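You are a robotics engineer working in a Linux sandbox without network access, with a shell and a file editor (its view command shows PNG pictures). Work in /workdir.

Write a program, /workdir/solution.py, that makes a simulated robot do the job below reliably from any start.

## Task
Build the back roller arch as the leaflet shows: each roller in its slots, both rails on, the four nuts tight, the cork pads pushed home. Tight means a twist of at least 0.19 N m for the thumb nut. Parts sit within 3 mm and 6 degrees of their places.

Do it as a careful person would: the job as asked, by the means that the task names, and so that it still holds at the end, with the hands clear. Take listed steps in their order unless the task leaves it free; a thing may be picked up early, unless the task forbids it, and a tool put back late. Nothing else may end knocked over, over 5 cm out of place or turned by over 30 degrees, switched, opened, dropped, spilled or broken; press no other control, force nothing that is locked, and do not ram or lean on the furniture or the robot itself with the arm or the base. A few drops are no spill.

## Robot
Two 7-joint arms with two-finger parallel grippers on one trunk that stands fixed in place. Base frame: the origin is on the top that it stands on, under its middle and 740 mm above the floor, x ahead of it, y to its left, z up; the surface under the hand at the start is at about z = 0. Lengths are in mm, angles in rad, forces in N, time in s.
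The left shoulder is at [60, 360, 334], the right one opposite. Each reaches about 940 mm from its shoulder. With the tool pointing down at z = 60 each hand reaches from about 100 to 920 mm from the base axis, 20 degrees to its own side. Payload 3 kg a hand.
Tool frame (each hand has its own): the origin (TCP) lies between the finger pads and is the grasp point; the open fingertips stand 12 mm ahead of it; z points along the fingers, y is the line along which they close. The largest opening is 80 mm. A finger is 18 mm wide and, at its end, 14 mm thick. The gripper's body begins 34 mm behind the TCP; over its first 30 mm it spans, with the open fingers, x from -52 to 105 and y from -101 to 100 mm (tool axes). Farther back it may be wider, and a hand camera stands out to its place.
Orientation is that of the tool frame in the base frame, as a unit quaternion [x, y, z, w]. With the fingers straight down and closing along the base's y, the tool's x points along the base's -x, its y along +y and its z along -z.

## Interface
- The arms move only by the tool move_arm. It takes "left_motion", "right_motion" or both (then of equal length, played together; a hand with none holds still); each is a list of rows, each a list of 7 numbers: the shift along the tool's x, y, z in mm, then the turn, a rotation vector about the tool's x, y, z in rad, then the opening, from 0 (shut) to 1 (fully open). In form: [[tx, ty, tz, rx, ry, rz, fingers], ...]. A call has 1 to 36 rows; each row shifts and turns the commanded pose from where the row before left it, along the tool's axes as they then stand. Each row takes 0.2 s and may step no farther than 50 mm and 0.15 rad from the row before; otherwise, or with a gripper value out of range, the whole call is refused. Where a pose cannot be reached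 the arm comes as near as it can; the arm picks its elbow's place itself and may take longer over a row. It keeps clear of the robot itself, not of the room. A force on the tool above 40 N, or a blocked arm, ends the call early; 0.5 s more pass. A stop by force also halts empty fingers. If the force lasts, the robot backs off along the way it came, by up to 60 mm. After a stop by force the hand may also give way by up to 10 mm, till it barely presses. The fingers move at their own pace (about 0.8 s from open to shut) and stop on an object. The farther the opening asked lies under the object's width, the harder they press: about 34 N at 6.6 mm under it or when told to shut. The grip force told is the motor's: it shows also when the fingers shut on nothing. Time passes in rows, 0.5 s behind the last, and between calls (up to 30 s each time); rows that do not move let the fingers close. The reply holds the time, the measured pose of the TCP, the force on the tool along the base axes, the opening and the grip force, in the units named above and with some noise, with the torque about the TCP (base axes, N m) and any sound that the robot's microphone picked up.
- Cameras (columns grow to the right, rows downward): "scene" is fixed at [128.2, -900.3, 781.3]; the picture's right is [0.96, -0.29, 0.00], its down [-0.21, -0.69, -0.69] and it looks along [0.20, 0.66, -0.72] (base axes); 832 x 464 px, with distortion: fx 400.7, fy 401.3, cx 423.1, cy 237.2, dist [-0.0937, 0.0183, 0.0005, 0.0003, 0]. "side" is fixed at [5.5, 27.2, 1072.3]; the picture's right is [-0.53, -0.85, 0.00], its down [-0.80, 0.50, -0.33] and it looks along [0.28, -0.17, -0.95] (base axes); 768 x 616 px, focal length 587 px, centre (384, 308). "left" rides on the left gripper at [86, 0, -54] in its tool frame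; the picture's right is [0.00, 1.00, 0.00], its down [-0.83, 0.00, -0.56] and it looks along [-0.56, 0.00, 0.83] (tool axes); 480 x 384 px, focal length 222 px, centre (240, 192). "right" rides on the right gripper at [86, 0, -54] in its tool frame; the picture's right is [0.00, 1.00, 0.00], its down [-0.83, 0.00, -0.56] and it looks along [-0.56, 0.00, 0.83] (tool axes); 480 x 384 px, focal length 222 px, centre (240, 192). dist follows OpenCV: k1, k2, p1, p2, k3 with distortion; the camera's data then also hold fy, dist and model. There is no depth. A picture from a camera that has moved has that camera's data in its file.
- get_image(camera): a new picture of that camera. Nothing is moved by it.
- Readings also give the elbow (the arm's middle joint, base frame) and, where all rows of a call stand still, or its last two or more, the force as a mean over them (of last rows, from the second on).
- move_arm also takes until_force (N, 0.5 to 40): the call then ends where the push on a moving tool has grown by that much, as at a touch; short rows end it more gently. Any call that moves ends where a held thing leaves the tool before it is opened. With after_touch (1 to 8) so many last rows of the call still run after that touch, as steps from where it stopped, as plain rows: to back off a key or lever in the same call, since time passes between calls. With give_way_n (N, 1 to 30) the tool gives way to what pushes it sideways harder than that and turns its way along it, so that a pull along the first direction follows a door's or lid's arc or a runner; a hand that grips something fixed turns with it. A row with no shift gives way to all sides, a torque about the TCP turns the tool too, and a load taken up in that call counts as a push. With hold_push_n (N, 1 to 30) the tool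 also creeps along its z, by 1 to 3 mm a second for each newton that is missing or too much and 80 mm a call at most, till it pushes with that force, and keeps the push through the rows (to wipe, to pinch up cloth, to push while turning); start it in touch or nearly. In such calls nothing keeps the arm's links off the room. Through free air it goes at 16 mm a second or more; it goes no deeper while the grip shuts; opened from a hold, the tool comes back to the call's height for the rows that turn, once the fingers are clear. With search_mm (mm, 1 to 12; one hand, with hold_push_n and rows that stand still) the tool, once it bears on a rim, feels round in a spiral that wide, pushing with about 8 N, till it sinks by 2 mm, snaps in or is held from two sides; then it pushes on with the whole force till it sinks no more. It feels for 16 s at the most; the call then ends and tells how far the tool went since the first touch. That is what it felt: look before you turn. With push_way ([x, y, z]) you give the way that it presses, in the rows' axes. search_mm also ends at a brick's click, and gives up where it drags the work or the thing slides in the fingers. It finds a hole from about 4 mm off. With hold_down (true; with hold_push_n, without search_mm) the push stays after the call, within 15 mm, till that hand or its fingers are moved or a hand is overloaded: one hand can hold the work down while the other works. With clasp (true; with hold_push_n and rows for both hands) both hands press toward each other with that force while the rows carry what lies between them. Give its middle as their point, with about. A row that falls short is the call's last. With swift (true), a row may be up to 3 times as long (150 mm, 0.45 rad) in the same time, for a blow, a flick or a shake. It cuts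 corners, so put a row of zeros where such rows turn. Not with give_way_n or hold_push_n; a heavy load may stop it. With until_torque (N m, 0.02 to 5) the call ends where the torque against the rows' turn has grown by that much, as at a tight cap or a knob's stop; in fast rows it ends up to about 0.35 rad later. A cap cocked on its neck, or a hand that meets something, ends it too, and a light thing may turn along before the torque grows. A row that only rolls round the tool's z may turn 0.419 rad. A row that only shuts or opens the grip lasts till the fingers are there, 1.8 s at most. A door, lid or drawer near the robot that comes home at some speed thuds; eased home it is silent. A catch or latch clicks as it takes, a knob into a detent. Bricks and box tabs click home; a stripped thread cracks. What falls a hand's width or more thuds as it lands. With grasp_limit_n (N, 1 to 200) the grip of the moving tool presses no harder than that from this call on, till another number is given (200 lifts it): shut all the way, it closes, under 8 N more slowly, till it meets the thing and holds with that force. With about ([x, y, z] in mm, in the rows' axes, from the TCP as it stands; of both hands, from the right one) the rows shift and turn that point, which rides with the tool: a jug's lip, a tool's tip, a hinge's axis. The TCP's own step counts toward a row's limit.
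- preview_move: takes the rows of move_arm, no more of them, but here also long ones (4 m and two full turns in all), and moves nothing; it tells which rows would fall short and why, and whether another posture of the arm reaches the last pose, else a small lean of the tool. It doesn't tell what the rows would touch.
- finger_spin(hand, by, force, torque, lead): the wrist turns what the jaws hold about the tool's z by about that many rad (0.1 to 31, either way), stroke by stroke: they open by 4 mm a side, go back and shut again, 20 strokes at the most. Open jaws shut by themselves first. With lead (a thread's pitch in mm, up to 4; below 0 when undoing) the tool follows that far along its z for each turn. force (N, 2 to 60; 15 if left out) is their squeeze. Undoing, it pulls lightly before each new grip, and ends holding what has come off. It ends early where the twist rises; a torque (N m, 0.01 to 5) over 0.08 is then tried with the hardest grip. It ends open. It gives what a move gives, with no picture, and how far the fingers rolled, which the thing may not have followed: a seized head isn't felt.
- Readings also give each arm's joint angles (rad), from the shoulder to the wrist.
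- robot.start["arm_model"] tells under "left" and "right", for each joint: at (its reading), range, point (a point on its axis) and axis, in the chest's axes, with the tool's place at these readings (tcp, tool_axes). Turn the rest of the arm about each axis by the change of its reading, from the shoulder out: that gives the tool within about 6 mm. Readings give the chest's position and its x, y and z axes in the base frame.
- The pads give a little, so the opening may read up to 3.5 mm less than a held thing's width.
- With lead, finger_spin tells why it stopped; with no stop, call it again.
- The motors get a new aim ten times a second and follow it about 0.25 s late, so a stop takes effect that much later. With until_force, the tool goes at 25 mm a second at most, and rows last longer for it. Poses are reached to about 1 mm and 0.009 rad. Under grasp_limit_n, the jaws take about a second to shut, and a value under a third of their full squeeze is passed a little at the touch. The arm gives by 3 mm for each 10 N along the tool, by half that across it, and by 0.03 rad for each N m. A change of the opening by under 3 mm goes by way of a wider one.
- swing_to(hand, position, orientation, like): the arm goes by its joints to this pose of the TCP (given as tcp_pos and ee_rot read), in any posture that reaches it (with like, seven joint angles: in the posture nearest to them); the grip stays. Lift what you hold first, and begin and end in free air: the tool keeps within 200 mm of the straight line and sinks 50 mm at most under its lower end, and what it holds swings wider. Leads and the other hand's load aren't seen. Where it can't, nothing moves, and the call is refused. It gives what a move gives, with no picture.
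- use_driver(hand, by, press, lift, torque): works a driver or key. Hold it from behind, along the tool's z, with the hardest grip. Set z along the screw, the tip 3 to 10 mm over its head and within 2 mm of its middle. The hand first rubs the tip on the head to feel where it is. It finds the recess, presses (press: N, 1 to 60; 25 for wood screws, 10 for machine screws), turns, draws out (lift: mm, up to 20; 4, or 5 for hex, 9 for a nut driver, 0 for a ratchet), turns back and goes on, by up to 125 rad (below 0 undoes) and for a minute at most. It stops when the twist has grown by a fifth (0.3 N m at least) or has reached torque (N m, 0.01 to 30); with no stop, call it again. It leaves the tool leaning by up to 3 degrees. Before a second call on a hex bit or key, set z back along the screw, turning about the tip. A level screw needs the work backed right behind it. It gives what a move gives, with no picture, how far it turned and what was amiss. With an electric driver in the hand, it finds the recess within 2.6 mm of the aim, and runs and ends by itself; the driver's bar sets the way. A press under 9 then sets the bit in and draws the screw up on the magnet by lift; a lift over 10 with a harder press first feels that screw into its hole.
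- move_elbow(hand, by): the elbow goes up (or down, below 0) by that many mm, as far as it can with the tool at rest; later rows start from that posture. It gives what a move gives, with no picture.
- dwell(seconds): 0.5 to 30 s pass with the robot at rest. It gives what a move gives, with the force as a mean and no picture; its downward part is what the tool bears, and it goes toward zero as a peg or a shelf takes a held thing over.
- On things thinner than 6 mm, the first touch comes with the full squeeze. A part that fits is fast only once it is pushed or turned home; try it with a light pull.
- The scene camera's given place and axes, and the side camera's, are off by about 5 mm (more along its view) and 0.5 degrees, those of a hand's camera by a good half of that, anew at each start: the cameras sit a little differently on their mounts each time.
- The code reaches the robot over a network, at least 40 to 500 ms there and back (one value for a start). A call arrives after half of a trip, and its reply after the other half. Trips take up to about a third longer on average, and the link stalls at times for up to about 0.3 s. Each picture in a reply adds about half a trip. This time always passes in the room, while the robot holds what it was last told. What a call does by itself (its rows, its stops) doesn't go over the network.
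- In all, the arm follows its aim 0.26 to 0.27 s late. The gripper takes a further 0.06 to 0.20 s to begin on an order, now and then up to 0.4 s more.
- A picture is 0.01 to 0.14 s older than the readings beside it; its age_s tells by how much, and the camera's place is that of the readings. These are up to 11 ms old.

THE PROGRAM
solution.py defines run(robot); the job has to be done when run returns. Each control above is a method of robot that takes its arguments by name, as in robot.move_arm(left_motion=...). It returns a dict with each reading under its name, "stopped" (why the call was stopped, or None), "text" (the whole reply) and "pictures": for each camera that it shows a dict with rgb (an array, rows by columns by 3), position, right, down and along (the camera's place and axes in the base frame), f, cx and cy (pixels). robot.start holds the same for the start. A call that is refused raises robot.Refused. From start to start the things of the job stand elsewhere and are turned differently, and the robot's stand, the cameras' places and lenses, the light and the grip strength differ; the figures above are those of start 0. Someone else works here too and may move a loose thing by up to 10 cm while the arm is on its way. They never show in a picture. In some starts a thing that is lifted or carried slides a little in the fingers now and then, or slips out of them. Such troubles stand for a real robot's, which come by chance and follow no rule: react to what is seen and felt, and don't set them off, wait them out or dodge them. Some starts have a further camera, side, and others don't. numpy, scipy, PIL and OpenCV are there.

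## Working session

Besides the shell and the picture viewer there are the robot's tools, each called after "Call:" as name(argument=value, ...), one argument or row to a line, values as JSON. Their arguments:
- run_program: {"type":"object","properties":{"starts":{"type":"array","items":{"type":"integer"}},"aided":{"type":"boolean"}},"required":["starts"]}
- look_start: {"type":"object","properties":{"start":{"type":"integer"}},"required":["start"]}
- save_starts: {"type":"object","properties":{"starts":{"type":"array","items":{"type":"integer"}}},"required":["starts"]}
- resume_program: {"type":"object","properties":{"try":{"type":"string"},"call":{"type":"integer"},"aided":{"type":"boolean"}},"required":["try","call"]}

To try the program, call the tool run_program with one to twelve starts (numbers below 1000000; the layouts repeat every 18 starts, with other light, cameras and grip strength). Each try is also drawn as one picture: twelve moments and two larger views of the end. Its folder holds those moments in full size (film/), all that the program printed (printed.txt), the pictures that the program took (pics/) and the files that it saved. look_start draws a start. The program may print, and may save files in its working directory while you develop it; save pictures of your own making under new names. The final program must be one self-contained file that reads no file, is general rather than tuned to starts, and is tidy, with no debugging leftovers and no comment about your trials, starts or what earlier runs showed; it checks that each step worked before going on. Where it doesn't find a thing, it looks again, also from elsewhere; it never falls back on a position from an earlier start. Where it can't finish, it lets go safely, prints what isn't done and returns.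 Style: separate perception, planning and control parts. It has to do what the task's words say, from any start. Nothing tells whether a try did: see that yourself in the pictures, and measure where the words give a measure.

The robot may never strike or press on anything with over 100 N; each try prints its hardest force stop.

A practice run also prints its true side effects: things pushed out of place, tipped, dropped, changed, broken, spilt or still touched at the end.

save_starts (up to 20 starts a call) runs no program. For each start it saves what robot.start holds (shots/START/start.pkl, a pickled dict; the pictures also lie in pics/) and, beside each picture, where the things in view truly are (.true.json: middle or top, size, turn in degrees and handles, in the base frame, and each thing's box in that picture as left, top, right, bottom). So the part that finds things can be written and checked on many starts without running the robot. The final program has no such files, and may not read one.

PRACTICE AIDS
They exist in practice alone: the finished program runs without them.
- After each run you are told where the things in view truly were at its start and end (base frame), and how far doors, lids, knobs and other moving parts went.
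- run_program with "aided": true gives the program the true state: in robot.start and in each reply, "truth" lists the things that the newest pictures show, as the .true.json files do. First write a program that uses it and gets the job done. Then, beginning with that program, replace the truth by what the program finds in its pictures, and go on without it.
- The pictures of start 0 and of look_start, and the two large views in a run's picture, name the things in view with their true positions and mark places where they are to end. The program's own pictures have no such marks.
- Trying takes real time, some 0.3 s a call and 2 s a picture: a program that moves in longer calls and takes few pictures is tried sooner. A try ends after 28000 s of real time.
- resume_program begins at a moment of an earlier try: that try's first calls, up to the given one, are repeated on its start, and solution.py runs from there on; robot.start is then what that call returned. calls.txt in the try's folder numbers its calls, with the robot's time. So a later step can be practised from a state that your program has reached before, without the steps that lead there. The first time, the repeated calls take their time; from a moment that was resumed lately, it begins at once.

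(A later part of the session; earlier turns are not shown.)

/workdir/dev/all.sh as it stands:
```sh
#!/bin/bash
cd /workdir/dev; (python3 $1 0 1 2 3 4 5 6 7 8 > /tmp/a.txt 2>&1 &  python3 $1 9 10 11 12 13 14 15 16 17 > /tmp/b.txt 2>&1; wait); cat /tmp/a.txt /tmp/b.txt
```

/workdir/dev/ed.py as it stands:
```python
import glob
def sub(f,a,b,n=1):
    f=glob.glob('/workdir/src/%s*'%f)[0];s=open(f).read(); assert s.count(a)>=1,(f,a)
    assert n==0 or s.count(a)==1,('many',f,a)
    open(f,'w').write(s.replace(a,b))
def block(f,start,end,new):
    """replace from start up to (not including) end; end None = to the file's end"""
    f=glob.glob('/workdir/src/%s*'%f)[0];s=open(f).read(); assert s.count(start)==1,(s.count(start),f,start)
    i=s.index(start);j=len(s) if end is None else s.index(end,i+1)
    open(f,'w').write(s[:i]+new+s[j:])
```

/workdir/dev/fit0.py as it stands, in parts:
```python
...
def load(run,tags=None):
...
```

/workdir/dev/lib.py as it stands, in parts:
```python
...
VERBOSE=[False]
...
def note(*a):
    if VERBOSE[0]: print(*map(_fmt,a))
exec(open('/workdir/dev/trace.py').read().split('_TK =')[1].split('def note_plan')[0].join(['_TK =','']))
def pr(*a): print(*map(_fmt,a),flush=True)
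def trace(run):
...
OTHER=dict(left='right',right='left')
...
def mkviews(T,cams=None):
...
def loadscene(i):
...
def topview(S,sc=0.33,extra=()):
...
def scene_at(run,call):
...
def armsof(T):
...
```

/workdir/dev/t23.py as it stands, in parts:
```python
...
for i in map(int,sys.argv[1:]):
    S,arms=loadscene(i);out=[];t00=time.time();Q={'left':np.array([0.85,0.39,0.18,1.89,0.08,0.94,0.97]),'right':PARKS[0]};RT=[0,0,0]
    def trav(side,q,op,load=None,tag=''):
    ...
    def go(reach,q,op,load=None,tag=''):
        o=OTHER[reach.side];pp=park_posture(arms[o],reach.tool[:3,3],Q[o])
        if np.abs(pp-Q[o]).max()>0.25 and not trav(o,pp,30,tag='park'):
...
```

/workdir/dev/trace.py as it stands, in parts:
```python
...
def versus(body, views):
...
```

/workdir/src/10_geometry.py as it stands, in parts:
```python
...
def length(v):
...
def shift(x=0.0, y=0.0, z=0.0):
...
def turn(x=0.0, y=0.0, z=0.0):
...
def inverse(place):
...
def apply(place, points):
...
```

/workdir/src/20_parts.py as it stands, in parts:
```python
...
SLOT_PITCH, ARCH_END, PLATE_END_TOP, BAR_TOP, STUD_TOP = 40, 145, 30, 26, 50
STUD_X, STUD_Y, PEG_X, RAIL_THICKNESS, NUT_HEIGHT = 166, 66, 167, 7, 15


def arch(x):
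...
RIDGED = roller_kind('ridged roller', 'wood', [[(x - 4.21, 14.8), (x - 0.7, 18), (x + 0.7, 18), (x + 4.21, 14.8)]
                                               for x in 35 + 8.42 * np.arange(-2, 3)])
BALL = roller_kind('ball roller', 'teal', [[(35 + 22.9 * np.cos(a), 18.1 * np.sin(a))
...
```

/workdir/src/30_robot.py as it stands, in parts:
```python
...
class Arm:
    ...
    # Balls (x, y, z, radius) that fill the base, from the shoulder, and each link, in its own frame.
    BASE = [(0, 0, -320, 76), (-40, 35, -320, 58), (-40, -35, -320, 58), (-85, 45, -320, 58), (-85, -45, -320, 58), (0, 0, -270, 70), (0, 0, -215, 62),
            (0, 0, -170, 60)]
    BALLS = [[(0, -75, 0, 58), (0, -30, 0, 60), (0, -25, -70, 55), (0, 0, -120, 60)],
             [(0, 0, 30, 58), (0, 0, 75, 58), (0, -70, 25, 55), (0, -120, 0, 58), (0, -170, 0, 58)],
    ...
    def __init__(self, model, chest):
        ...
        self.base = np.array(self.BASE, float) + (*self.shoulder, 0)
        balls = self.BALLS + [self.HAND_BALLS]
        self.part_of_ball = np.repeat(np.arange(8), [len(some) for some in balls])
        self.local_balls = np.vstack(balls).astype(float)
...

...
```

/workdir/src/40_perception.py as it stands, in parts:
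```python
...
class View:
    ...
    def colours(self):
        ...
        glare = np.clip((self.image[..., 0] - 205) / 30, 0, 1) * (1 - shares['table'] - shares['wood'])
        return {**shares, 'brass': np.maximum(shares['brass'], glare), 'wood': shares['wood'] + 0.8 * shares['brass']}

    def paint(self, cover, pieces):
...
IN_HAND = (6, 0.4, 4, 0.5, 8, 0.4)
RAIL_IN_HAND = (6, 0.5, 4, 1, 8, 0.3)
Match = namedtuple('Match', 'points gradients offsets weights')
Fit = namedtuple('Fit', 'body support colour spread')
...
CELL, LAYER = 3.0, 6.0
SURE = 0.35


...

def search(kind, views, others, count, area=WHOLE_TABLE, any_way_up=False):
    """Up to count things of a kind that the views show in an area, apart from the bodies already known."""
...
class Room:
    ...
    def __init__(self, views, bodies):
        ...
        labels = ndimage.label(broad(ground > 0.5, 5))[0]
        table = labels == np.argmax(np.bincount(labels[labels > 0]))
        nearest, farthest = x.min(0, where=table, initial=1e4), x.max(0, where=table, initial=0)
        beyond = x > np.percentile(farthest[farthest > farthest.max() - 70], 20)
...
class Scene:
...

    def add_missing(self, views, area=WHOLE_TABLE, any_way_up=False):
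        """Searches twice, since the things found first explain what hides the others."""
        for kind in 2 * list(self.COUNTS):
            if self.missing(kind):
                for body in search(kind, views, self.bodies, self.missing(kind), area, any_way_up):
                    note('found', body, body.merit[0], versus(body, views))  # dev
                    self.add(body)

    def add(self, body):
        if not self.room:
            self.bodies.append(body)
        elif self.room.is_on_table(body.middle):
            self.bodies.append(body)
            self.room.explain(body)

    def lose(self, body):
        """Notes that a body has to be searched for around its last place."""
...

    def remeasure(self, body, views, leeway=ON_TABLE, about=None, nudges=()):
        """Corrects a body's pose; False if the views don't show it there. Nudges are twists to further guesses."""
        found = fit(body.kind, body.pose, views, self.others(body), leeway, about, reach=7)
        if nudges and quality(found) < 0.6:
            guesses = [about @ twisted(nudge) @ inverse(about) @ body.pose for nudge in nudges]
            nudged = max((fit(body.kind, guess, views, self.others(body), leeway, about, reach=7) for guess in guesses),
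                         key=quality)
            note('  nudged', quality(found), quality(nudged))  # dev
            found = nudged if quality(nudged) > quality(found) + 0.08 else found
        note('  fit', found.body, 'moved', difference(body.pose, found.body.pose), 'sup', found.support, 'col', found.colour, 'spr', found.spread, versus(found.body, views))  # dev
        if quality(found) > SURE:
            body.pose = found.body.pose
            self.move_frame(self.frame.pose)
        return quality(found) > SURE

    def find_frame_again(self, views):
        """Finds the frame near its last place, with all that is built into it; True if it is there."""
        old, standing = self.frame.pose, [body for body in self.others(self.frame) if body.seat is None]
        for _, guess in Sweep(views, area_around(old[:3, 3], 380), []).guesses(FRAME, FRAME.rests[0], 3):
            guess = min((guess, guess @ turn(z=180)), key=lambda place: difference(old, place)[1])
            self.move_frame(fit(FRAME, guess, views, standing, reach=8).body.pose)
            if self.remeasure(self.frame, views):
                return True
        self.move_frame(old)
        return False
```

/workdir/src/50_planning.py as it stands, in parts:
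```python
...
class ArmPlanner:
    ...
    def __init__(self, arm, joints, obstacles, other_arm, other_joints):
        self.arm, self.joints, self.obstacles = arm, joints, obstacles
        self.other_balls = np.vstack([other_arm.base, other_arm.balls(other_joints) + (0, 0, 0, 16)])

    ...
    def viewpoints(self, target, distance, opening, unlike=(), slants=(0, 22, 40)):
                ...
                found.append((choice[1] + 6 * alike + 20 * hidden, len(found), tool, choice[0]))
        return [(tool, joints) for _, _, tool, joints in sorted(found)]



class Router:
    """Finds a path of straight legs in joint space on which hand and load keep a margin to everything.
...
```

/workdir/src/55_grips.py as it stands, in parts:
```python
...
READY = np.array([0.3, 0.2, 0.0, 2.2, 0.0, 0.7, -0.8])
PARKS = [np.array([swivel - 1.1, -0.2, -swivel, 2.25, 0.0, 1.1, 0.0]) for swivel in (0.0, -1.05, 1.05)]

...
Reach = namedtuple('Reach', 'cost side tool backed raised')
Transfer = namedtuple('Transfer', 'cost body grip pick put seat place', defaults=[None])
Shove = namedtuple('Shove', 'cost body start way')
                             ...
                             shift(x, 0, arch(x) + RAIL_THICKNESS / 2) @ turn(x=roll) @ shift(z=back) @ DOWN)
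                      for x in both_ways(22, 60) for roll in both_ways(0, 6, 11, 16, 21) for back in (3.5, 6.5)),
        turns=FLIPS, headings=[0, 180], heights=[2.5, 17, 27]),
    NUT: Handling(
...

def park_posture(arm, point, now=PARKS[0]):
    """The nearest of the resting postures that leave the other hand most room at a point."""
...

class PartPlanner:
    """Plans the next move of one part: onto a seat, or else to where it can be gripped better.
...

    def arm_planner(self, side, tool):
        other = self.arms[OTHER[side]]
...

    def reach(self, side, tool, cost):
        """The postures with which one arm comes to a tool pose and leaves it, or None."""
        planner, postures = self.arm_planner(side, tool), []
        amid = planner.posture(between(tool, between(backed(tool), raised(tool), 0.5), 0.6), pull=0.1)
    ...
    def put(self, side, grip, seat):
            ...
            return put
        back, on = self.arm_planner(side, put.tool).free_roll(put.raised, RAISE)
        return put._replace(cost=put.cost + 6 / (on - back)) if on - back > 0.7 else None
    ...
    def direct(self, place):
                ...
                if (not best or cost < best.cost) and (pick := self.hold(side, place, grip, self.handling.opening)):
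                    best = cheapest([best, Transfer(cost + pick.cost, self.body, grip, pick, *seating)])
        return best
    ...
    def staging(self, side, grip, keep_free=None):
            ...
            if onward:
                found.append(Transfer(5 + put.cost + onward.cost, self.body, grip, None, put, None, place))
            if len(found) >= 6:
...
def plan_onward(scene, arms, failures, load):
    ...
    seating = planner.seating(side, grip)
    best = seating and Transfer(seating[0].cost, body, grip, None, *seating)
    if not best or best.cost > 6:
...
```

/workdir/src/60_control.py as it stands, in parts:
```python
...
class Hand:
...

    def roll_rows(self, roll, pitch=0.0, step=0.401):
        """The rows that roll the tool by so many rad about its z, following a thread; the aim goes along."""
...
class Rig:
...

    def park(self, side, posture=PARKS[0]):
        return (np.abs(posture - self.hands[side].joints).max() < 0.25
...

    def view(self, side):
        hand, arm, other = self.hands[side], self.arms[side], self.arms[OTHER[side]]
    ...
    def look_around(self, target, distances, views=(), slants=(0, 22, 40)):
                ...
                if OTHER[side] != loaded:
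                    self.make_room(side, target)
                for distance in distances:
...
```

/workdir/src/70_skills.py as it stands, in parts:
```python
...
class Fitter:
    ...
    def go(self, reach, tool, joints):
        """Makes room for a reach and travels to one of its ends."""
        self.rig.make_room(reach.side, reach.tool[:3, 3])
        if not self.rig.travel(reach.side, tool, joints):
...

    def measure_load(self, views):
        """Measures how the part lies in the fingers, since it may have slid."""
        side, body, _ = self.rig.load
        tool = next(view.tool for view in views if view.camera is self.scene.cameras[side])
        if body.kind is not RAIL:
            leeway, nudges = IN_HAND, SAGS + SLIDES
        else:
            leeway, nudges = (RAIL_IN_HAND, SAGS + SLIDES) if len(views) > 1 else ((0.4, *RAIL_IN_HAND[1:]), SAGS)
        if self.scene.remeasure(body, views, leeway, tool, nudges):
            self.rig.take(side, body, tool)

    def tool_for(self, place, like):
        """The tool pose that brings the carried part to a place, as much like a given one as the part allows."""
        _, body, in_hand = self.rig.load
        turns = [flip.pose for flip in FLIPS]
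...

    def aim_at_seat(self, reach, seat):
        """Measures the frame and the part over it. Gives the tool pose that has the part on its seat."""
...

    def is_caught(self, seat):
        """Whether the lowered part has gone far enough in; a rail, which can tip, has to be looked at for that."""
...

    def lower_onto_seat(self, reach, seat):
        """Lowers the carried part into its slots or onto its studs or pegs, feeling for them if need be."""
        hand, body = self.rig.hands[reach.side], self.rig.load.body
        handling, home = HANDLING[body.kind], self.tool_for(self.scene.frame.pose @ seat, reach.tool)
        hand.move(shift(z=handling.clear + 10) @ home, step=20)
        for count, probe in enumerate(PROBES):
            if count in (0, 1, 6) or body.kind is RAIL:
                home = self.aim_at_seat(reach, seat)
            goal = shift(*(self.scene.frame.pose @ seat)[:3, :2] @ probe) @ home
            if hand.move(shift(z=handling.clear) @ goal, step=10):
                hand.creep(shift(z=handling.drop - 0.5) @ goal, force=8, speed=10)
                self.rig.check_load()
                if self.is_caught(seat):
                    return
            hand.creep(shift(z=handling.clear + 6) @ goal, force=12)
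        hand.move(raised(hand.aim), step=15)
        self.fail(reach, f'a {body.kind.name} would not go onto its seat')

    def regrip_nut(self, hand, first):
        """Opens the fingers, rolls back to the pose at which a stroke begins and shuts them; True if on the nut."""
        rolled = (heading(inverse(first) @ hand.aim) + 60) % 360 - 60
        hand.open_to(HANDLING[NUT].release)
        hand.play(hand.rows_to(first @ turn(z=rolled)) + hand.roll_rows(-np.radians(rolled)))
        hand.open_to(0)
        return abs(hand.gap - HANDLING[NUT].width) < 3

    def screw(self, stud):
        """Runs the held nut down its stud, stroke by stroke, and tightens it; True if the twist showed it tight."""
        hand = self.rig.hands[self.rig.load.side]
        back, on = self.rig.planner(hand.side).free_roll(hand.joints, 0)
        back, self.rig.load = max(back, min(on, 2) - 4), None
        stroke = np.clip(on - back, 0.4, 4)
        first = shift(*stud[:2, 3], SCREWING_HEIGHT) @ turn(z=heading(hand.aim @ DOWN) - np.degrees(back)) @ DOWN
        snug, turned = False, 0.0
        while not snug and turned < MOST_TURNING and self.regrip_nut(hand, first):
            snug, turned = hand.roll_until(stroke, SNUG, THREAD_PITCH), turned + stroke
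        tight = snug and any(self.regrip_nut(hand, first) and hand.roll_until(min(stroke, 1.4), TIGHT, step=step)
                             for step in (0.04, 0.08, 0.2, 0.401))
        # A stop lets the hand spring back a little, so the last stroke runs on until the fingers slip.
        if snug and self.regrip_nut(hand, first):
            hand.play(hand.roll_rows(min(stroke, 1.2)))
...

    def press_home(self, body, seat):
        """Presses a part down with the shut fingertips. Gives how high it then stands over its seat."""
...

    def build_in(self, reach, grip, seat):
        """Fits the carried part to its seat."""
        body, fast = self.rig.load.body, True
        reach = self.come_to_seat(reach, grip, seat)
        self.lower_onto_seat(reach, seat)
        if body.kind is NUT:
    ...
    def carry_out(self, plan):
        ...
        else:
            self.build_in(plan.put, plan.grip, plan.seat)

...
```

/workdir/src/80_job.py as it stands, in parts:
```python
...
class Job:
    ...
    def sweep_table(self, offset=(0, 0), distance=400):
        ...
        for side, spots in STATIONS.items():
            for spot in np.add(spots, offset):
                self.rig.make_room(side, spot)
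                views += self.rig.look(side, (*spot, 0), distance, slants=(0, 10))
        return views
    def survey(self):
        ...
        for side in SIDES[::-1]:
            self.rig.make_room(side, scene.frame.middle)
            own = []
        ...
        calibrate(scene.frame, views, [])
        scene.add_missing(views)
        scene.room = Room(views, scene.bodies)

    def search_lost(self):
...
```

```bash
cd /workdir && cp -r src tmp/src_021 && cat > /tmp/e.py <<'E'
import sys;sys.path.insert(0,'/workdir/dev')
from ed import *
# --- robot model
sub('30',"""    BASE = [(0, 0, -320, 76), (-40, 35, -320, 58), (-40, -35, -320, 58), (-85, 45, -320, 58), (-85, -45, -320, 58), (0, 0, -270, 70), (0, 0, -215, 62),
            (0, 0, -170, 60)]
""","""    BASE = [(0, 0, -320, 76), (-40, 35, -320, 58), (-40, -35, -320, 58), (-85, 45, -320, 58), (-85, -45, -320, 58),
            (0, 0, -270, 70), (0, 0, -215, 62), (0, 0, -170, 60)]
""")
sub('30',"""        balls = self.BALLS + [self.HAND_BALLS]
""","""        # The robot keeps the other arm out of a wider zone round the base.
        self.zone = np.vstack([self.base] + [(*self.shoulder[:2], z, BASE_RADIUS + 2) for z in (45, 85, 125)])
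        balls = self.BALLS + [self.HAND_BALLS]
""")
sub('50',"np.vstack([other_arm.base, other_arm.balls(other_joints) + (0, 0, 0, 16)])","np.vstack([other_arm.zone, other_arm.balls(other_joints) + (0, 0, 0, 16)])")
sub('50',"""for _, _, tool, joints in sorted(found)]



""","""for _, _, tool, joints in sorted(found)]


""")
# --- one parking posture
sub('55',"PARKS = [np.array([swivel - 1.1, -0.2, -swivel, 2.25, 0.0, 1.1, 0.0]) for swivel in (0.0, -1.05, 1.05)]","PARKED = np.array([0.45, -0.15, -1.5, 2.25, 0.0, 1.0, 0.0])")
block('55',"def park_posture(","class PartPlanner","")
block('55',"    def arm_planner(","    def reach(","""    def arm_planner(self, side):
        return ArmPlanner(self.arms[side], READY, self.obstacles, self.arms[OTHER[side]], PARKED)

""")
sub('55',"self.arm_planner(side, tool), []","self.arm_planner(side), []")
sub('55',"self.arm_planner(side, put.tool)","self.arm_planner(side)")
sub('55',"'cost body grip pick put seat place'","'cost body pick put seat place'")
sub('55',"self.body, grip, pick, *seating","self.body, pick, *seating")
sub('55',"self.body, grip, None, put, None, place","self.body, None, put, None, place")
sub('55',"body, grip, None, *seating","body, None, *seating")
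sub('55',"""                      for x in both_ways(22, 60) for roll in both_ways(0, 6, 11, 16, 21) for back in (3.5, 6.5)),""",
"""                      for x in both_ways(22, 60) for roll in both_ways(0, 6, 11, 16, 21) for back in (3.5, 6.5)
                      if abs(x) < 30 or not roll),""")
block('60',"    def park(self","    def view(self","""    def park(self, side):
        return (np.abs(PARKED - self.hands[side].joints).max() < 0.25
                or self.travel(side, self.arms[side].tool(PARKED), PARKED))

    def make_room(self, side):
        \"\"\"Takes the other arm out of this one's way.\"\"\"
        if not self.park(OTHER[side]):
            self.park(side)
            self.park(OTHER[side])

""")
sub('60',"self.make_room(side, target)","self.make_room(side)")
sub('70',"self.rig.make_room(reach.side, reach.tool[:3, 3])","self.rig.make_room(reach.side)")
sub('80',"""            for spot in np.add(spots, offset):
                self.rig.make_room(side, spot)
""","""            self.rig.make_room(side)
            for spot in np.add(spots, offset):
""")
sub('80',"self.rig.make_room(side, scene.frame.middle)","self.rig.make_room(side)")
# --- perception
sub('40',"""RAIL_IN_HAND = (6, 0.5, 4, 1, 8, 0.3)
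""","""NUT_IN_HAND = (0.2, 0.4, 4, 0.5, 8, 0.4)
RAIL_IN_HAND = (0.4, 0.5, 4, 1, 8, 0.3)
RAIL_WATCHED = (6, 0.5, 4, 3, 8, 0.3)
""")
sub('40',"""        return {**shares, 'brass': np.maximum(shares['brass'], glare), 'wood': shares['wood'] + 0.8 * shares['brass']}
""","""        return {**shares, 'brass': np.maximum(shares['brass'], glare), 'wood': shares['wood'] + 0.8 * shares['brass'],
                'any part': sum(shares[name] for name in ('walnut', 'wood', 'brass', 'teal'))}
""")
block('40',"def search(kind","\n\n# =====",'''def fit_lying(kind, guess, views, others):
    """Fits a thing that lies on the table. A roller may lie in a rack, and its ridges can be taken for each other."""
    if kind not in ROLLERS:
        return fit(kind, guess, views, others)
    found = max((fit(kind, shift(z=z) @ guess, views, others, LEVEL) for z in (0, RACK_RISE)), key=quality)
    rise = found.body.pose[2, 3] - guess[2, 3]
    settled = shift(z=min((-rise, RACK_RISE - rise), key=abs) if rise < RACK_RISE + 4 else 0) @ found.body.pose
    slips = (0, -RIDGE_PITCH, RIDGE_PITCH) if kind is RIDGED else (0,)
    return max((fit(kind, settled @ shift(x), views, others) for x in slips), key=quality)


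def search(kind, views, others, count, area=WHOLE_TABLE, any_way_up=False):
    """The things of a kind that the views show in an area, apart from those already known, the surest first."""
    sweep, fits = Sweep(views, area, others), []
    for rest in kind.rests if any_way_up else kind.rests[:1]:
        for score, guess in sweep.guesses(kind, rest, count + 4):
            found = fit_lying(kind, guess, nearest_views(views, guess[:3, 3]), others)
            note('   cand', found.body, 'score', score, 'sup', found.support, 'col', found.colour, 'spr', found.spread)  # dev
            fits.append((score + 2 * quality(found), found))
    accepted = []
    for merit, found in sorted(fits, key=lambda pair: -pair[0]):
        if (merit > 1.1 and found.colour and quality(found) > SURE and found.spread < 2
                and not any(overlap(found.body, other) for other in [*others, *accepted])):
            accepted.append(found.body)
            found.body.merit = quality(found), found  # dev
    return accepted
''')
sub('20',"STUD_X, STUD_Y, PEG_X, RAIL_THICKNESS, NUT_HEIGHT = 166, 66, 167, 7, 15\n","STUD_X, STUD_Y, PEG_X, RAIL_THICKNESS, NUT_HEIGHT = 166, 66, 167, 7, 15\nRIDGE_PITCH, RACK_RISE = 8.42, 6\n")
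sub('20',"for x in 35 + 8.42 * np.arange(-2, 3)","for x in 35 + RIDGE_PITCH * np.arange(-2, 3)")
block('40',"    def add_missing(","    def lose(",'''    def add_missing(self, views, area=WHOLE_TABLE, any_way_up=False):
        """Searches twice, since the things found first explain what hides the others."""
        for kind in filter(self.missing, 2 * list(self.COUNTS)):
            for body in search(kind, views, self.bodies, self.missing(kind), area, any_way_up):
                if self.missing(kind) and self.room.is_on_table(body.middle):
                    note('found', body, body.merit[0], body.merit[1].spread, versus(body, views))  # dev
                    self.bodies.append(body)
                    self.room.explain(body)

    def map_all(self, views):
        """Finds the table, the things on it, and what is left over then."""
        self.room = Room(views, self.bodies)
        self.add_missing(views)
        self.room = Room(views, self.bodies)

''')
sub('80',"""        scene.add_missing(views)
        scene.room = Room(views, scene.bodies)
""","""        scene.map_all(views)
""")
block('40',"    def remeasure(",None,'''    def remeasure(self, body, views, leeway=ON_TABLE, about=None, nudges=()):
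        """Corrects a body's pose; False if the views don't show it there. Nudges are twists to further guesses."""
        found = fit(body.kind, body.pose, views, self.others(body), leeway, about, reach=7)
        if nudges and quality(found) < 0.6:
            guesses = [about @ twisted(nudge) @ inverse(about) @ body.pose for nudge in nudges]
            nudged = max((fit(body.kind, guess, views, self.others(body), leeway, about, reach=7) for guess in guesses),
                         key=quality)
            note('  nudged', quality(found), quality(nudged))  # dev
            found = nudged if quality(nudged) > max(quality(found), SURE) + 0.08 and nudged.spread < 3 else found
        note('  fit', found.body, 'moved', difference(body.pose, found.body.pose), 'sup', found.support, 'col', found.colour, 'spr', found.spread, versus(found.body, views))  # dev
        as_expected = np.all(np.less(difference(body.pose, found.body.pose), (2.5, 2.5)))
        if quality(found) < (LIKELY if as_expected else SURE):
            return False
        body.pose = found.body.pose
        self.move_frame(self.frame.pose)
        return True

    def find_frame_again(self, views):
        """Finds the frame near its last place, with all that is built into it; True if it is there."""
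        old, standing = self.frame.pose, [body for body in self.others(self.frame) if body.seat is None]
        built_in = [apply(body.seat, piece) for body in self.others(self.frame, *standing) for piece in body.kind.pieces]
        whole = Kind('arch', 'any part', FRAME.pieces + built_in)
        guesses = [guess for _, guess in Sweep(views, area_around(old[:3, 3], 380), []).guesses(whole, whole.rests[0], 3)]
        found = max((fit(whole, min((guess, guess @ turn(z=180)), key=lambda place: difference(old, place)[1]),
                         views, standing, reach=9) for guess in [old, *guesses]), key=quality)
        note('  frame again', found.body, found.support, found.colour, guesses)  # dev
        if quality(found) > SURE:
            self.move_frame(found.body.pose)
        return self.remeasure(self.frame, views)
''')
sub('40',"SURE = 0.35\n","SURE, LIKELY = 0.35, 0.22\n")
# --- skills
block('70',"    def measure_load(","    def tool_for(",'''    def measure_load(self, views):
        """Measures how the part lies in the fingers, since it may have slid or turned."""
        side, body, in_hand = self.rig.load
        tool = next(view.tool for view in views if view.camera is self.scene.cameras[side])
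        leeway, nudges = {NUT: (NUT_IN_HAND, SAGS), RAIL: (RAIL_IN_HAND, SAGS)}.get(body.kind, (IN_HAND, SAGS + SLIDES))
        if body.kind is RAIL and len(views) > 1:
            flat_on_pads = np.eye(6)[3] * -np.degrees(np.arctan(in_hand[2, 1] / in_hand[1, 1]))
            leeway, nudges = RAIL_WATCHED, SAGS + SLIDES + [flat_on_pads]
        if self.scene.remeasure(body, views, leeway, tool, nudges):
            # A nut's height is known better from the table that it lay on, unless it has clearly slid.
            if body.kind is not NUT or difference(tool @ in_hand, body.pose)[0] > 1.8:
                self.rig.take(side, body, tool)

''')
block('70',"    def aim_at_seat(","    def is_caught(",'''    def is_as_planned(self, reach, seat):
        """Whether the frame and the part in the fingers are still about as they were when a reach was planned."""
        place = shift(z=HANDLING[self.rig.load.body.kind].drop) @ self.scene.frame.pose @ seat
        return np.all(np.less(difference(self.tool_for(place, reach.tool), reach.tool), (8, 5)))

    def aim_at_seat(self, reach, seat):
        """Measures the frame and the part over it. Gives the tool pose that has the part on its seat."""
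        views = self.watch_rail(reach.side) if self.rig.load.body.kind is RAIL else []
        views.append(self.rig.view(reach.side))
        self.measure_load(views)
        self.scene.remeasure(self.scene.frame, views)
        return self.tool_for(self.scene.frame.pose @ seat, reach.tool)

    def come_to_seat(self, reach, seat):
        """Brings the carried part over its seat and checks that all is still as planned."""
        hand, frame, high = self.rig.hands[reach.side], self.scene.frame, raised(raised(reach.tool))
        posture = self.rig.planner(hand.side).posture(high, reach.raised, within=0.7, pull=3)
        self.go(reach, *((high, posture[0]) if posture and posture[1] < 5 else (raised(reach.tool), reach.raised)))
        view = self.rig.view(hand.side)
        self.measure_load([view])
        if not (self.scene.remeasure(frame, [view])
                or self.scene.find_frame_again(self.rig.look_around(frame.middle, (330, 330)))):
            raise Setback('the frame is not where it was')
        if not self.is_as_planned(reach, seat) or difference(view.tool, hand.tool)[0] > 5:
            raise Setback('the frame or the part in the fingers has shifted')

''')
block('70',"    def lower_onto_seat(","    def press_home(",'''    def lower_onto_seat(self, reach, seat):
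        """Lowers the carried part into its slots or onto its studs or pegs, feeling for them if need be."""
        hand, body = self.rig.hands[reach.side], self.rig.load.body
        handling, home = HANDLING[body.kind], self.tool_for(self.scene.frame.pose @ seat, reach.tool)
        hand.move(shift(z=handling.clear + 10) @ home, step=20)
        for count, probe in enumerate(PROBES):
            if count in (0, 1, 6) or body.kind is RAIL:
                home = self.aim_at_seat(reach, seat)
            goal = shift(*(self.scene.frame.pose @ seat)[:3, :2] @ probe) @ home
            if not self.is_as_planned(reach, seat) or not hand.move(shift(z=handling.clear) @ goal, step=10):
                break
            hand.creep(shift(z=handling.drop - 0.5) @ goal, force=8, speed=10)
            self.rig.check_load()
            if self.is_caught(seat):
                return
            hand.creep(shift(z=handling.clear + 6) @ goal, force=12)
        hand.move(raised(hand.aim), step=15)
        self.fail(reach, f'a {body.kind.name} would not go onto its seat')

    def regrip_nut(self, hand, first):
        """Opens the fingers, rolls back to the pose at which a stroke begins and shuts them; True if on the nut."""
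        hand.open_to(HANDLING[NUT].release)
        hand.aim = hand.tool
        rolled = (heading(inverse(first) @ hand.aim) + 60) % 360 - 60
        hand.play(hand.rows_to(shift(z=4) @ first @ turn(z=rolled)) + hand.roll_rows(-np.radians(rolled))
                  + hand.rows_to(first))
        hand.open_to(0)
        return abs(hand.gap - HANDLING[NUT].width) < 3

    def screw(self, stud):
        """Runs the held nut down its stud, stroke by stroke, and tightens it; True if the twist showed it tight."""
        hand = self.rig.hands[self.rig.load.side]
        back, on = self.rig.planner(hand.side).free_roll(hand.joints, 0)
        back, self.rig.load = max(back, min(on, 2) - 4), None
        stroke = np.clip(on - back, 0.4, 4)
        first = shift(*stud[:2, 3], SCREWING_HEIGHT) @ turn(z=heading(hand.aim @ DOWN) - np.degrees(back)) @ DOWN
        snug, turned = False, 0.0
        while not snug and turned < MOST_TURNING and self.regrip_nut(hand, first):
            snug, turned = hand.roll_until(stroke, SNUG, THREAD_PITCH), turned + stroke
        tight = snug and any(self.regrip_nut(hand, first) and hand.roll_until(min(stroke, 1.4), TIGHT, step=step)
                             for step in (0.04, 0.08, 0.2, 0.401))
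        # A stop lets the hand spring back a little, so the last stroke runs on until the fingers slip.
        if snug and self.regrip_nut(hand, first):
            hand.play(hand.roll_rows(min(stroke, 1.2), step=0.401))
        note('  screwed', turned, (back, on), snug, tight, hand.read('gripper_force'))  # dev
        hand.open_to(HANDLING[NUT].release)
        hand.move(backed(hand.aim), step=15)
        return tight

''')
sub('70',"def build_in(self, reach, grip, seat):","def build_in(self, reach, seat):")
sub('70',"        reach = self.come_to_seat(reach, grip, seat)\n","        self.come_to_seat(reach, seat)\n")
sub('70',"self.build_in(plan.put, plan.grip, plan.seat)","self.build_in(plan.put, plan.seat)")
sub('60',"pitch=0.0, step=0.401","pitch=0.0, step=0.31",0)
E
python3 /tmp/e.py && python3 - <<'E'
import re
s=open('/workdir/dev/t23.py').read()
s=s.replace("PARKS[0]","PARKED").replace("park_posture(arms[o],reach.tool[:3,3],Q[o])","PARKED")
open('/workdir/dev/t23.py','w').write(s)
E
grep -l "scene{i}.pkl','wb'\|scene%d" dev/*.py; sed -n 70,100p dev/lib.py; grep -h "found\|cand" runs/021*/log.txt | grep cand | awk '{s=$(NF-4);p=$NF; if(s>0.35) print int(p*2)/2}' | sort -n | uniq -c | head
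```

```text
dev/t11.py
    for P,c in [(b.cloud,(255,255,255)) for b in S.bodies]+[(e,(0,255,0)) for e in extra]:
        q=np.clip(((P[:,:2]-r.grid[0,0]+3)*sc).astype(int),0,np.array(im.shape[:2])-1);im[q[:,0],q[:,1]]=c
    return np.ascontiguousarray(im[::-1,::-1])
def scene_at(run,call):
    f=open(glob.glob(f'/workdir/runs/{run}/scenes.pkl')[0],'rb');room=Room.__new__(Room);vars(room).update(pickle.load(f));last=None
    while True:
        try: x=pickle.load(f)
        except Exception: break
        if x[0]<=call or last is None: last=x
    S=Scene();S.room=room
    for n,p,s in last[1]:
        b=Body(KIND[n],p);S.bodies.append(b)
        if s is not None: b.seat=[q for q in STEPS[b.kind] if np.allclose(q,s)][0]
    S.frame=S.bodies[0]
    for s,(m,t) in last[2].items(): S.cameras[s].mount,S.cameras[s].tints=m,list(t)
    return S
def armsof(T):
    st=T[0][2];return {s:Arm(st['arm_model'][s],st['chest position']) for s in SIDES}
def state_at(T,call):
    last=T[0][2]
    for n,k,r in T[:call+1]:
        if isinstance(r,dict) and 'left_tcp_pos' in r: last=r
    return last
    111 0
      3 0.5
      1 6.5
      1 7.5
```

```bash
cd /workdir && cat dev/t11.py
```

```text
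from lib import *
VERBOSE[0]=len(sys.argv)==2
for i in map(int,sys.argv[1:]):
    run=SURVEYS[i];T=trace(run);B=truths(T);t0=time.time();S=Scene();V,cams,arms=mkviews(T,S.cameras)
    S.spot_frame(V);calibrate(S.frame,V,[]);S.add_missing(V);S.room=Room(V,S.bodies)
    print(i,[k.name for k in S.COUNTS if S.missing(k)],*[b.kind.name[:2]+'%.0f'%(100*b.merit[0])+('/%.1f'%min(length(o.middle-b.middle) for o in B if o.kind is b.kind) if b.kind in TRUEKIND.values() else '') for b in S.bodies[1:]],len(S.room.cloud),'%.0fs'%(time.time()-t0),flush=True)
    pass
    pickle.dump(([(b.kind.name,b.pose) for b in S.bodies],S.room,arms),open(f'/workdir/tmp/scene{i}.pkl','wb'))
if VERBOSE[0]: mont([overlay(V[j],S.bodies,1.7) for j in(2,5,9,11)],'/workdir/tmp/m.png',2)
```

```bash
cd /workdir && sed -i 's/S.add_missing(V);S.room=Room(V,S.bodies)/S.map_all(V)/' dev/t11.py && python3 - <<'E'
s=open('/workdir/dev/t11.py').read()
a=s.index("*[b.kind");b=s.index(",len(S.room")
s=s[:a]+"*[b.kind.name[:2]+'%.0f/%.1f'%(100*b.merit[0],e) for b in S.bodies[1:] for e in [min([length(o.middle-b.middle) for o in B if o.kind is b.kind] or [0])] if e>1.6 or b.merit[0]<0.45]"+s[b:]
open('/workdir/dev/t11.py','w').write(s)
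E
cat > dev/t32.py <<'E'
from lib import *
T=trace('021_start57');VERBOSE[0]=True
for calls in ((320,326),(938,944),(948,954),(958,964)):
    S=scene_at('021_start57',calls[0]);V,_,_=mkviews(T[:1]+T[calls[0]-3:calls[1]],S.cameras)
    S.move_frame(shift(60,-50)@S.frame.pose@turn(z=10));t0=time.time()
    print(S.find_frame_again(V[-2:]),time.time()-t0)
E
python3 dev/t32.py | cut -c1-200; dev/all.sh t11.py
```

```text
  frame again arch<325.4 -182.6 -0.0|90.7 0.0 0.0> 0.63 0.88 [<326.3 -183.4 0.0|-90.0 0.0 0.0> <329.3 -138.4 0.0|-88.3 0.0 0.0> <329.3 -231.4 0.0|-88.3 0.0 0.0>]
  fit frame<325.4 -182.7 -0.0|90.7 0.0 0.0> moved [0.10 0.01] sup 0.61 col 0.79 spr 0.08 ERR [-0.6 -0.7  1.5] yaw -0.3 tilt 0
True 3.8970420360565186
  frame again arch<324.1 -183.1 -0.0|90.2 0.0 -0.0> 0.62 0.86 [<325.1 -181.0 0.0|87.0 0.0 0.0> <295.1 -118.0 0.0|-71.5 0.0 0.0> <298.1 -208.0 0.0|-49.5 0.0 0.0>]
  fit frame<324.1 -183.5 -0.0|90.2 0.0 -0.0> moved [0.33 0.02] sup 0.68 col 0.47 spr 0.10 ERR [ 0.1 -0.5  1.5] yaw 0.2 tilt 0
True 4.670110702514648
  frame again arch<324.0 -183.1 -0.0|90.2 0.0 -0.0> 0.62 0.88 [<322.1 -178.0 0.0|88.7 0.0 0.0> <295.1 -118.0 0.0|-73.1 0.0 0.0> <298.1 -208.0 0.0|-47.9 0.0 0.0>]
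  fit frame<324.0 -183.4 -0.0|90.2 0.0 -0.0> moved [0.32 0.01] sup 0.70 col 0.47 spr 0.10 ERR [-0.  -0.4  1.5] yaw 0.2 tilt 0
True 4.872903108596802
  frame again arch<324.9 -182.5 0.0|88.0 0.0 0.0> 0.21 0.86 [<328.1 -181.0 0.0|85.3 0.0 0.0> <295.1 -118.0 0.0|-73.1 0.0 0.0> <298.1 -208.0 0.0|-47.9 0.0 0.0>]
  fit frame<382.5 -234.8 0.0|97.8 0.0 0.0> moved [2.38 2.32] sup 0.02 col 0.22 spr 0.65 ERR [ 58.5 -51.8   1.5] yaw 7.8 tilt 0
False 4.665209531784058
0 [] 21479 12s
1 [] 21761 10s
2 [] 19345 10s
3 [] sh42/0.0 21438 10s
4 [] 20028 10s
5 [] 22263 11s
6 [] ba42/1.0 21903 11s
7 ['leaflet', 'rail', 'ball roller', 'smooth roller', 'long rack', 'ridged roller', 'thumb nut'] co35/90.2 15836 18s
8 [] 21446 11s
9 [] 21801 11s
10 [] ra45/0.3 ba55/1.7 21157 10s
11 [] 23243 10s
12 [] sm47/1.7 co41/0.9 21556 11s
13 [] sm42/0.5 20891 10s
14 [] sm49/1.7 20717 11s
15 ['leaflet', 'rail', 'ball roller', 'smooth roller', 'long rack', 'short rack', 'cork pad', 'ridged roller', 'thumb nut'] 13692 19s
16 [] 21956 11s
17 [] sm39/1.7 21601 11s
```

```bash
cd /workdir && cat > /tmp/e.py <<'E'
import sys;sys.path.insert(0,'/workdir/dev')
from ed import *
sub('40',"""        table = labels == np.argmax(np.bincount(labels[labels > 0]))
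""","""        sizes = np.bincount(labels[labels > 0], minlength=1)
        table = sizes[labels] > sizes.max() / 5
""")
block('40',"        guesses = [guess for _, guess in Sweep(views, area_around(old","        note('  frame again'","""        sweep = Sweep(views, area_around(old[:3, 3], 380), [])
        guesses = [guess @ turn(z=yaw + 180 * (difference(old, guess)[1] > 90))
                   for _, guess in sweep.guesses(whole, whole.rests[0], 3) for yaw in (0, -4, 4)]
        found = max((fit(whole, guess, views, standing, reach=9) for guess in [old, *guesses]), key=quality)
""")
sub('40',", found.colour, guesses)  # dev",", found.colour)  # dev")
E
python3 /tmp/e.py; sed -i 's/,len(S.room.cloud)/,S.room.grid[S.room.on_table].min(0),S.room.grid[S.room.on_table].max(0),len(S.room.cloud)/' dev/t11.py; python3 dev/t32.py | grep "True\|False"; dev/all.sh t11.py
```

```text
True 5.40644645690918
True 6.729294538497925
True 6.838568925857544
True 6.319598197937012
0 [] [ -30. -750.] [732. 684.] 21479 13s
1 [] [ -36. -750.] [732. 684.] 21761 12s
2 [] [ -30. -552.] [732. 684.] 19345 12s
3 [] sh42/0.0 [ -30. -750.] [732. 684.] 21438 12s
4 [] [ -36. -654.] [732. 684.] 20028 11s
5 [] [ -36. -750.] [732. 684.] 22263 11s
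6 [] ba42/1.0 [ -36. -852.] [732. 684.] 21903 11s
7 [] [ -36. -750.] [732. 684.] 21130 10s
8 [] [ -36. -750.] [732. 684.] 21446 10s
9 [] [ -30. -750.] [732. 684.] 21801 12s
10 [] ra45/0.3 ba55/1.7 [ -36. -750.] [732. 684.] 21157 12s
11 [] [ -36. -954.] [732. 684.] 22314 11s
12 [] sm47/1.7 co41/0.9 [ -30. -750.] [732. 684.] 21556 12s
13 [] sm42/0.5 [ -36. -702.] [732. 684.] 20891 11s
14 [] sm49/1.7 [ -36. -750.] [732. 684.] 20717 11s
15 [] [ -36. -852.] [732. 684.] 22008 11s
16 [] [ -36. -750.] [732. 684.] 21956 11s
17 [] sm39/1.7 [ -36. -750.] [732. 684.] 21601 10s
```

```bash
cd /workdir && dev/all.sh t23.py
```

```text
0 |rid r0 r2 r5 |bal l4 r6 |smo r4 NONE[ 228 -224] |rai l6 shr120 l8 |thu r1 r2 r2 asr7 l2 |cor l4 r6 35s routes 10s 40 90
1 |rid r0 r2 r7 |bal r3 r6 |smo r4 l4 |rai l9 shr80 l7 |thu r1 r2 r2 asr23(26s) [rpick m14 n3] [rput m25 n4] l2 |cor l2 shr60 l3 57s routes 12s 42 98
2 |rid r0 l1 l3 |bal l3 r4 |smo r4 r12 |rai l7 r11 |thu r2 r2 r2 l2 |cor asl12 r3 shl20 l3 25s routes 11s 41 91
3 |rid r1 r2 r11 |bal l3 l13 |smo l4 r9 |rai l6 l12 |thu r1 r2 r2 asr11 l4 |cor l2 l3 28s routes 10s 38 79
4 |rid l1 r2 r2 |bal l3 l4 |smo r4 r5 |rai r6 [rput m25 n2] shr80 l8 |thu r1 r1 r2 asr21(20s) l2 |cor l3 l3 48s routes 11s 39 86
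5 |rid r0 r3 r7 |bal l5 shr40 l3 |smo r4 r6 |rai l6 asr24 asr24 shr220 r6 [rput m25 n2] |thu r1 r1 r2 asr8 l2 |cor l2 asl13 l3 54s routes 12s 48 107
6 |rid r1 l1 r5 |bal l5 r7 |smo l4 r6 |rai asl14 [NOROUTE lput 14 1 [14. 32.]] r6 [NOROUTE rput 1 14 [32. 32.]] asr22 shr160 l6 |thu r1 r2 r2 asr31(43s) r16 |cor l3 r6 100s routes 15s 50 95
7 |rid r0 r2 r10 |bal l4 l5 |smo r4 l4 |rai l6 shr120 l10 |thu r1 r2 r2 l2 |cor r3 [rpick m25 n3] [rput m25 n2] r5 32s routes 10s 40 87
8 |rid r0 r2 r7 |bal l4 l6 |smo l4 r6 |rai l7 asr25 shr200 l6 |thu r1 r2 r2 asr12 l2 |cor r2 r5 51s routes 13s 44 96
9 |rid r0 r1 l6 |bal r5 l7 |smo l4 r7 |rai l6 shr120 l7 [lput m25 n3] |thu r1 r2 r2 asr10 l2 |cor l2 r6 29s routes 11s 44 100
10 |rid r0 r1 r4 |bal r5 shl40 l3 |smo r4 l4 |rai l10 shl80 l8 |thu r1 r2 asr10 r2 asr23(21s) l4 |cor asl11 l2 shl80 l3 59s routes 12s 45 101
11 |rid r1 r2 l2 |bal r4 r4 |smo r4 r4 |rai shr180(23s) r6 shl100(36s) asr27 [rput m40 n5] l6 [lput m40 n5] |thu r2 r2 asr11 l2 asr20 r12 |cor r2 r9 104s routes 15s 47 103
12 |rid r1 r9 shl80 l8 |bal l4 l4 |smo r4 r7 |rai l7 shr120 l8 |thu r1 r1 r2 asr8 l2 |cor l2 l3 27s routes 10s 42 95
13 |rid r0 r1 l2 |bal l3 l5 |smo r4 r9 |rai shr20 l6 shr20 l7 |thu r1 r2 r2 l3 |cor shl40 l3 shl20 [l m25 n3] l3 [lput m25 n3] 33s routes 10s 42 94
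14 |rid r1 r1 r8 |bal l3 l6 |smo r5 l6 |rai r6 l6 |thu r1 r2 r2 asr8 l2 |cor l2 l3 22s routes 8s 40 82
15 |rid r1 r2 r3 |bal r4 r6 |smo r4 r5 |rai shr140 r7 shr60 l6 |thu r1 r2 r2 r15 |cor l3 shl60 r3 54s routes 11s 38 85
16 |rid r1 l4 r7 |bal l4 l6 |smo r4 r7 |rai r6 l7 |thu r1 r2 r6 asr11 [rput m25 n3] l2 |cor r3 asl14 l3 27s routes 9s 44 94
17 |rid r0 r3 r9 |bal l3 l11 |smo l4 r7 |rai l7 shr60 r8 |thu r1 r2 r6 asr7 l2 |cor l2 l3 29s routes 10s 39 86
```

```bash
cd /workdir && cat > dev/t33.py <<'E'
from lib import *
ims=[]
for i in map(int,sys.argv[1:]):
    S,arms=loadscene(i);a=np.linspace(0,6.3,200);c=np.c_[np.cos(a),np.sin(a),0*a]
    im=topview(S,0.8,[c*97+(60,-360,0),c*97+(60,360,0),c*52]);ims.append(im[130:,250:1300])
mont(ims,'/workdir/tmp/m.png',1)
E
python3 dev/t33.py 0 6 11
```

```text
(no output)
```

View /workdir/tmp/m.png

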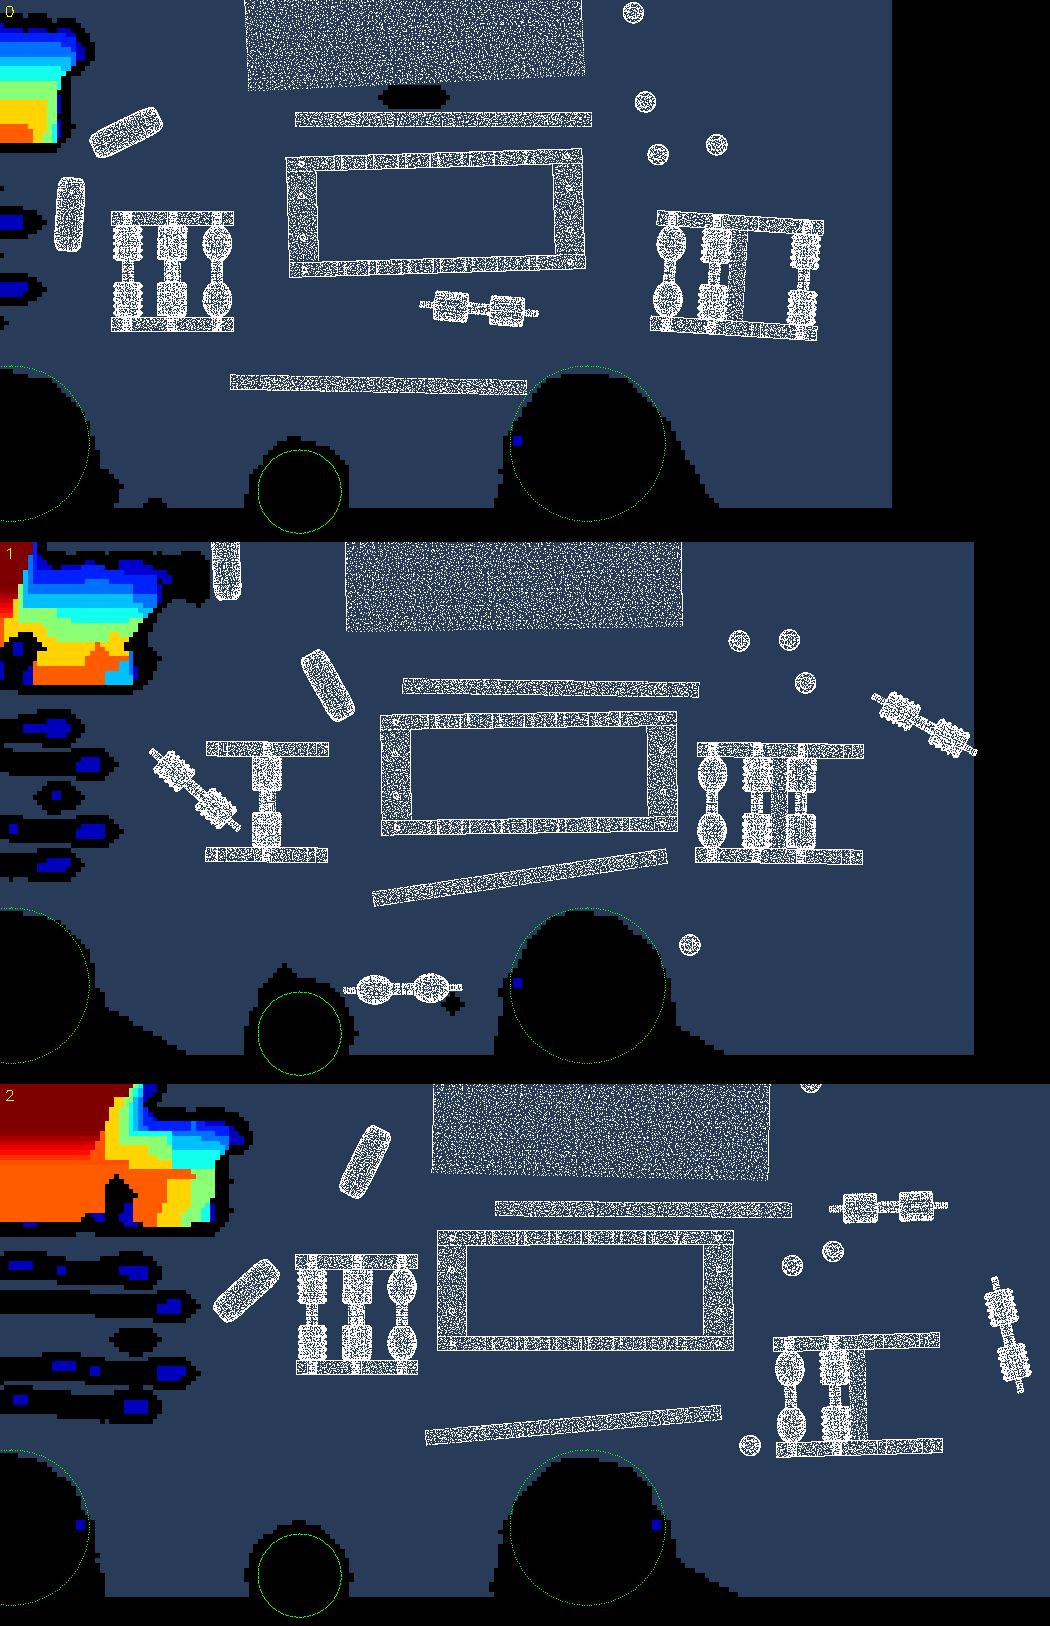

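```bash
cd /workdir && cat > dev/t34.py <<'E'
from lib import *
S=scene_at('021_start54',197);arms=armsof(trace('021_start54'));b=S.loose(SMOOTH)[0];b.pose[2,3]=18;F={s:[] for s in SIDES}
for ign in ([],S.loose(RAIL)):
  P=PartPlanner(S,arms,F,b,S.free_seats(SMOOTH),ign)
  for d in (0,-20,-40):
    for roll in (-8,-16,-20,-24):
      for pitch in (-8,0,8,16,24):
        tool=b.pose@shift(d)@turn(x=roll)@turn(y=pitch)@shift(z=6)@DOWN
        g=min(P.obstacles.hand_gap(tool,28),hand_floor(tool,28)+1)
        if g>1.5 and (not ign or d==0):
            o=[]
            for s in SIDES:
                for f in (0,180):
                    A=P.arm_planner(s);q=arms[s].postures(tool@turn(z=f));o.append(A.arm_gaps(q).max() if len(q) else -99.)
            pr(len(ign),d,roll,pitch,g,o,[bool(P.reach(s,tool,0)) for s in SIDES])
  pr('direct',bool(P.direct(b.pose)),'push',[bool(P.push(d*b.pose[:3,0],8)) for d in (-20,-40,20)])
E
python3 dev/t34.py
```

```text
0 0 -16 -8 2.27 [17.93 17.93 32.00 32.00] [False False]
0 -20 -16 -8 4.08 [-0.48 -0.48 28.38 28.38] [False False]
0 -20 -16 0 5.23 [12.37 12.37 32.00 32.00] [False False]
0 -20 -20 -8 2.38 [-2.88 -2.74 17.18 17.18] [False False]
0 -40 -16 -8 4.08 [-18.34 -18.34 -0.30 -1.02] [False False]
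0 -40 -16 0 5.23 [-5.90 -5.90 26.39 26.39] [False False]
0 -40 -16 8 4.08 [6.76 6.76 32.00 32.00] [False False]
0 -40 -16 16 2.25 [12.16 14.24 32.00 32.00] [False True]
0 -40 -20 -8 2.38 [-20.97 -20.97 -99.00 -99.00] [False False]
0 -40 -20 0 3.50 [-8.34 -8.34 22.83 22.83] [False False]
0 -40 -20 8 2.38 [4.80 4.80 32.00 32.00] [False False]
0 -40 -24 0 1.86 [-9.98 -9.98 19.93 19.93] [False False]
direct False push [True True True]
2 0 -16 -8 4.06 [17.93 17.93 32.00 32.00] [False False]
2 0 -20 -8 2.38 [15.51 15.95 32.00 32.00] [False False]
2 0 -20 0 3.50 [19.99 29.18 32.00 32.00] [False False]
2 0 -24 0 1.86 [16.27 27.93 32.00 32.00] [False False]
direct False push [True True True]
```

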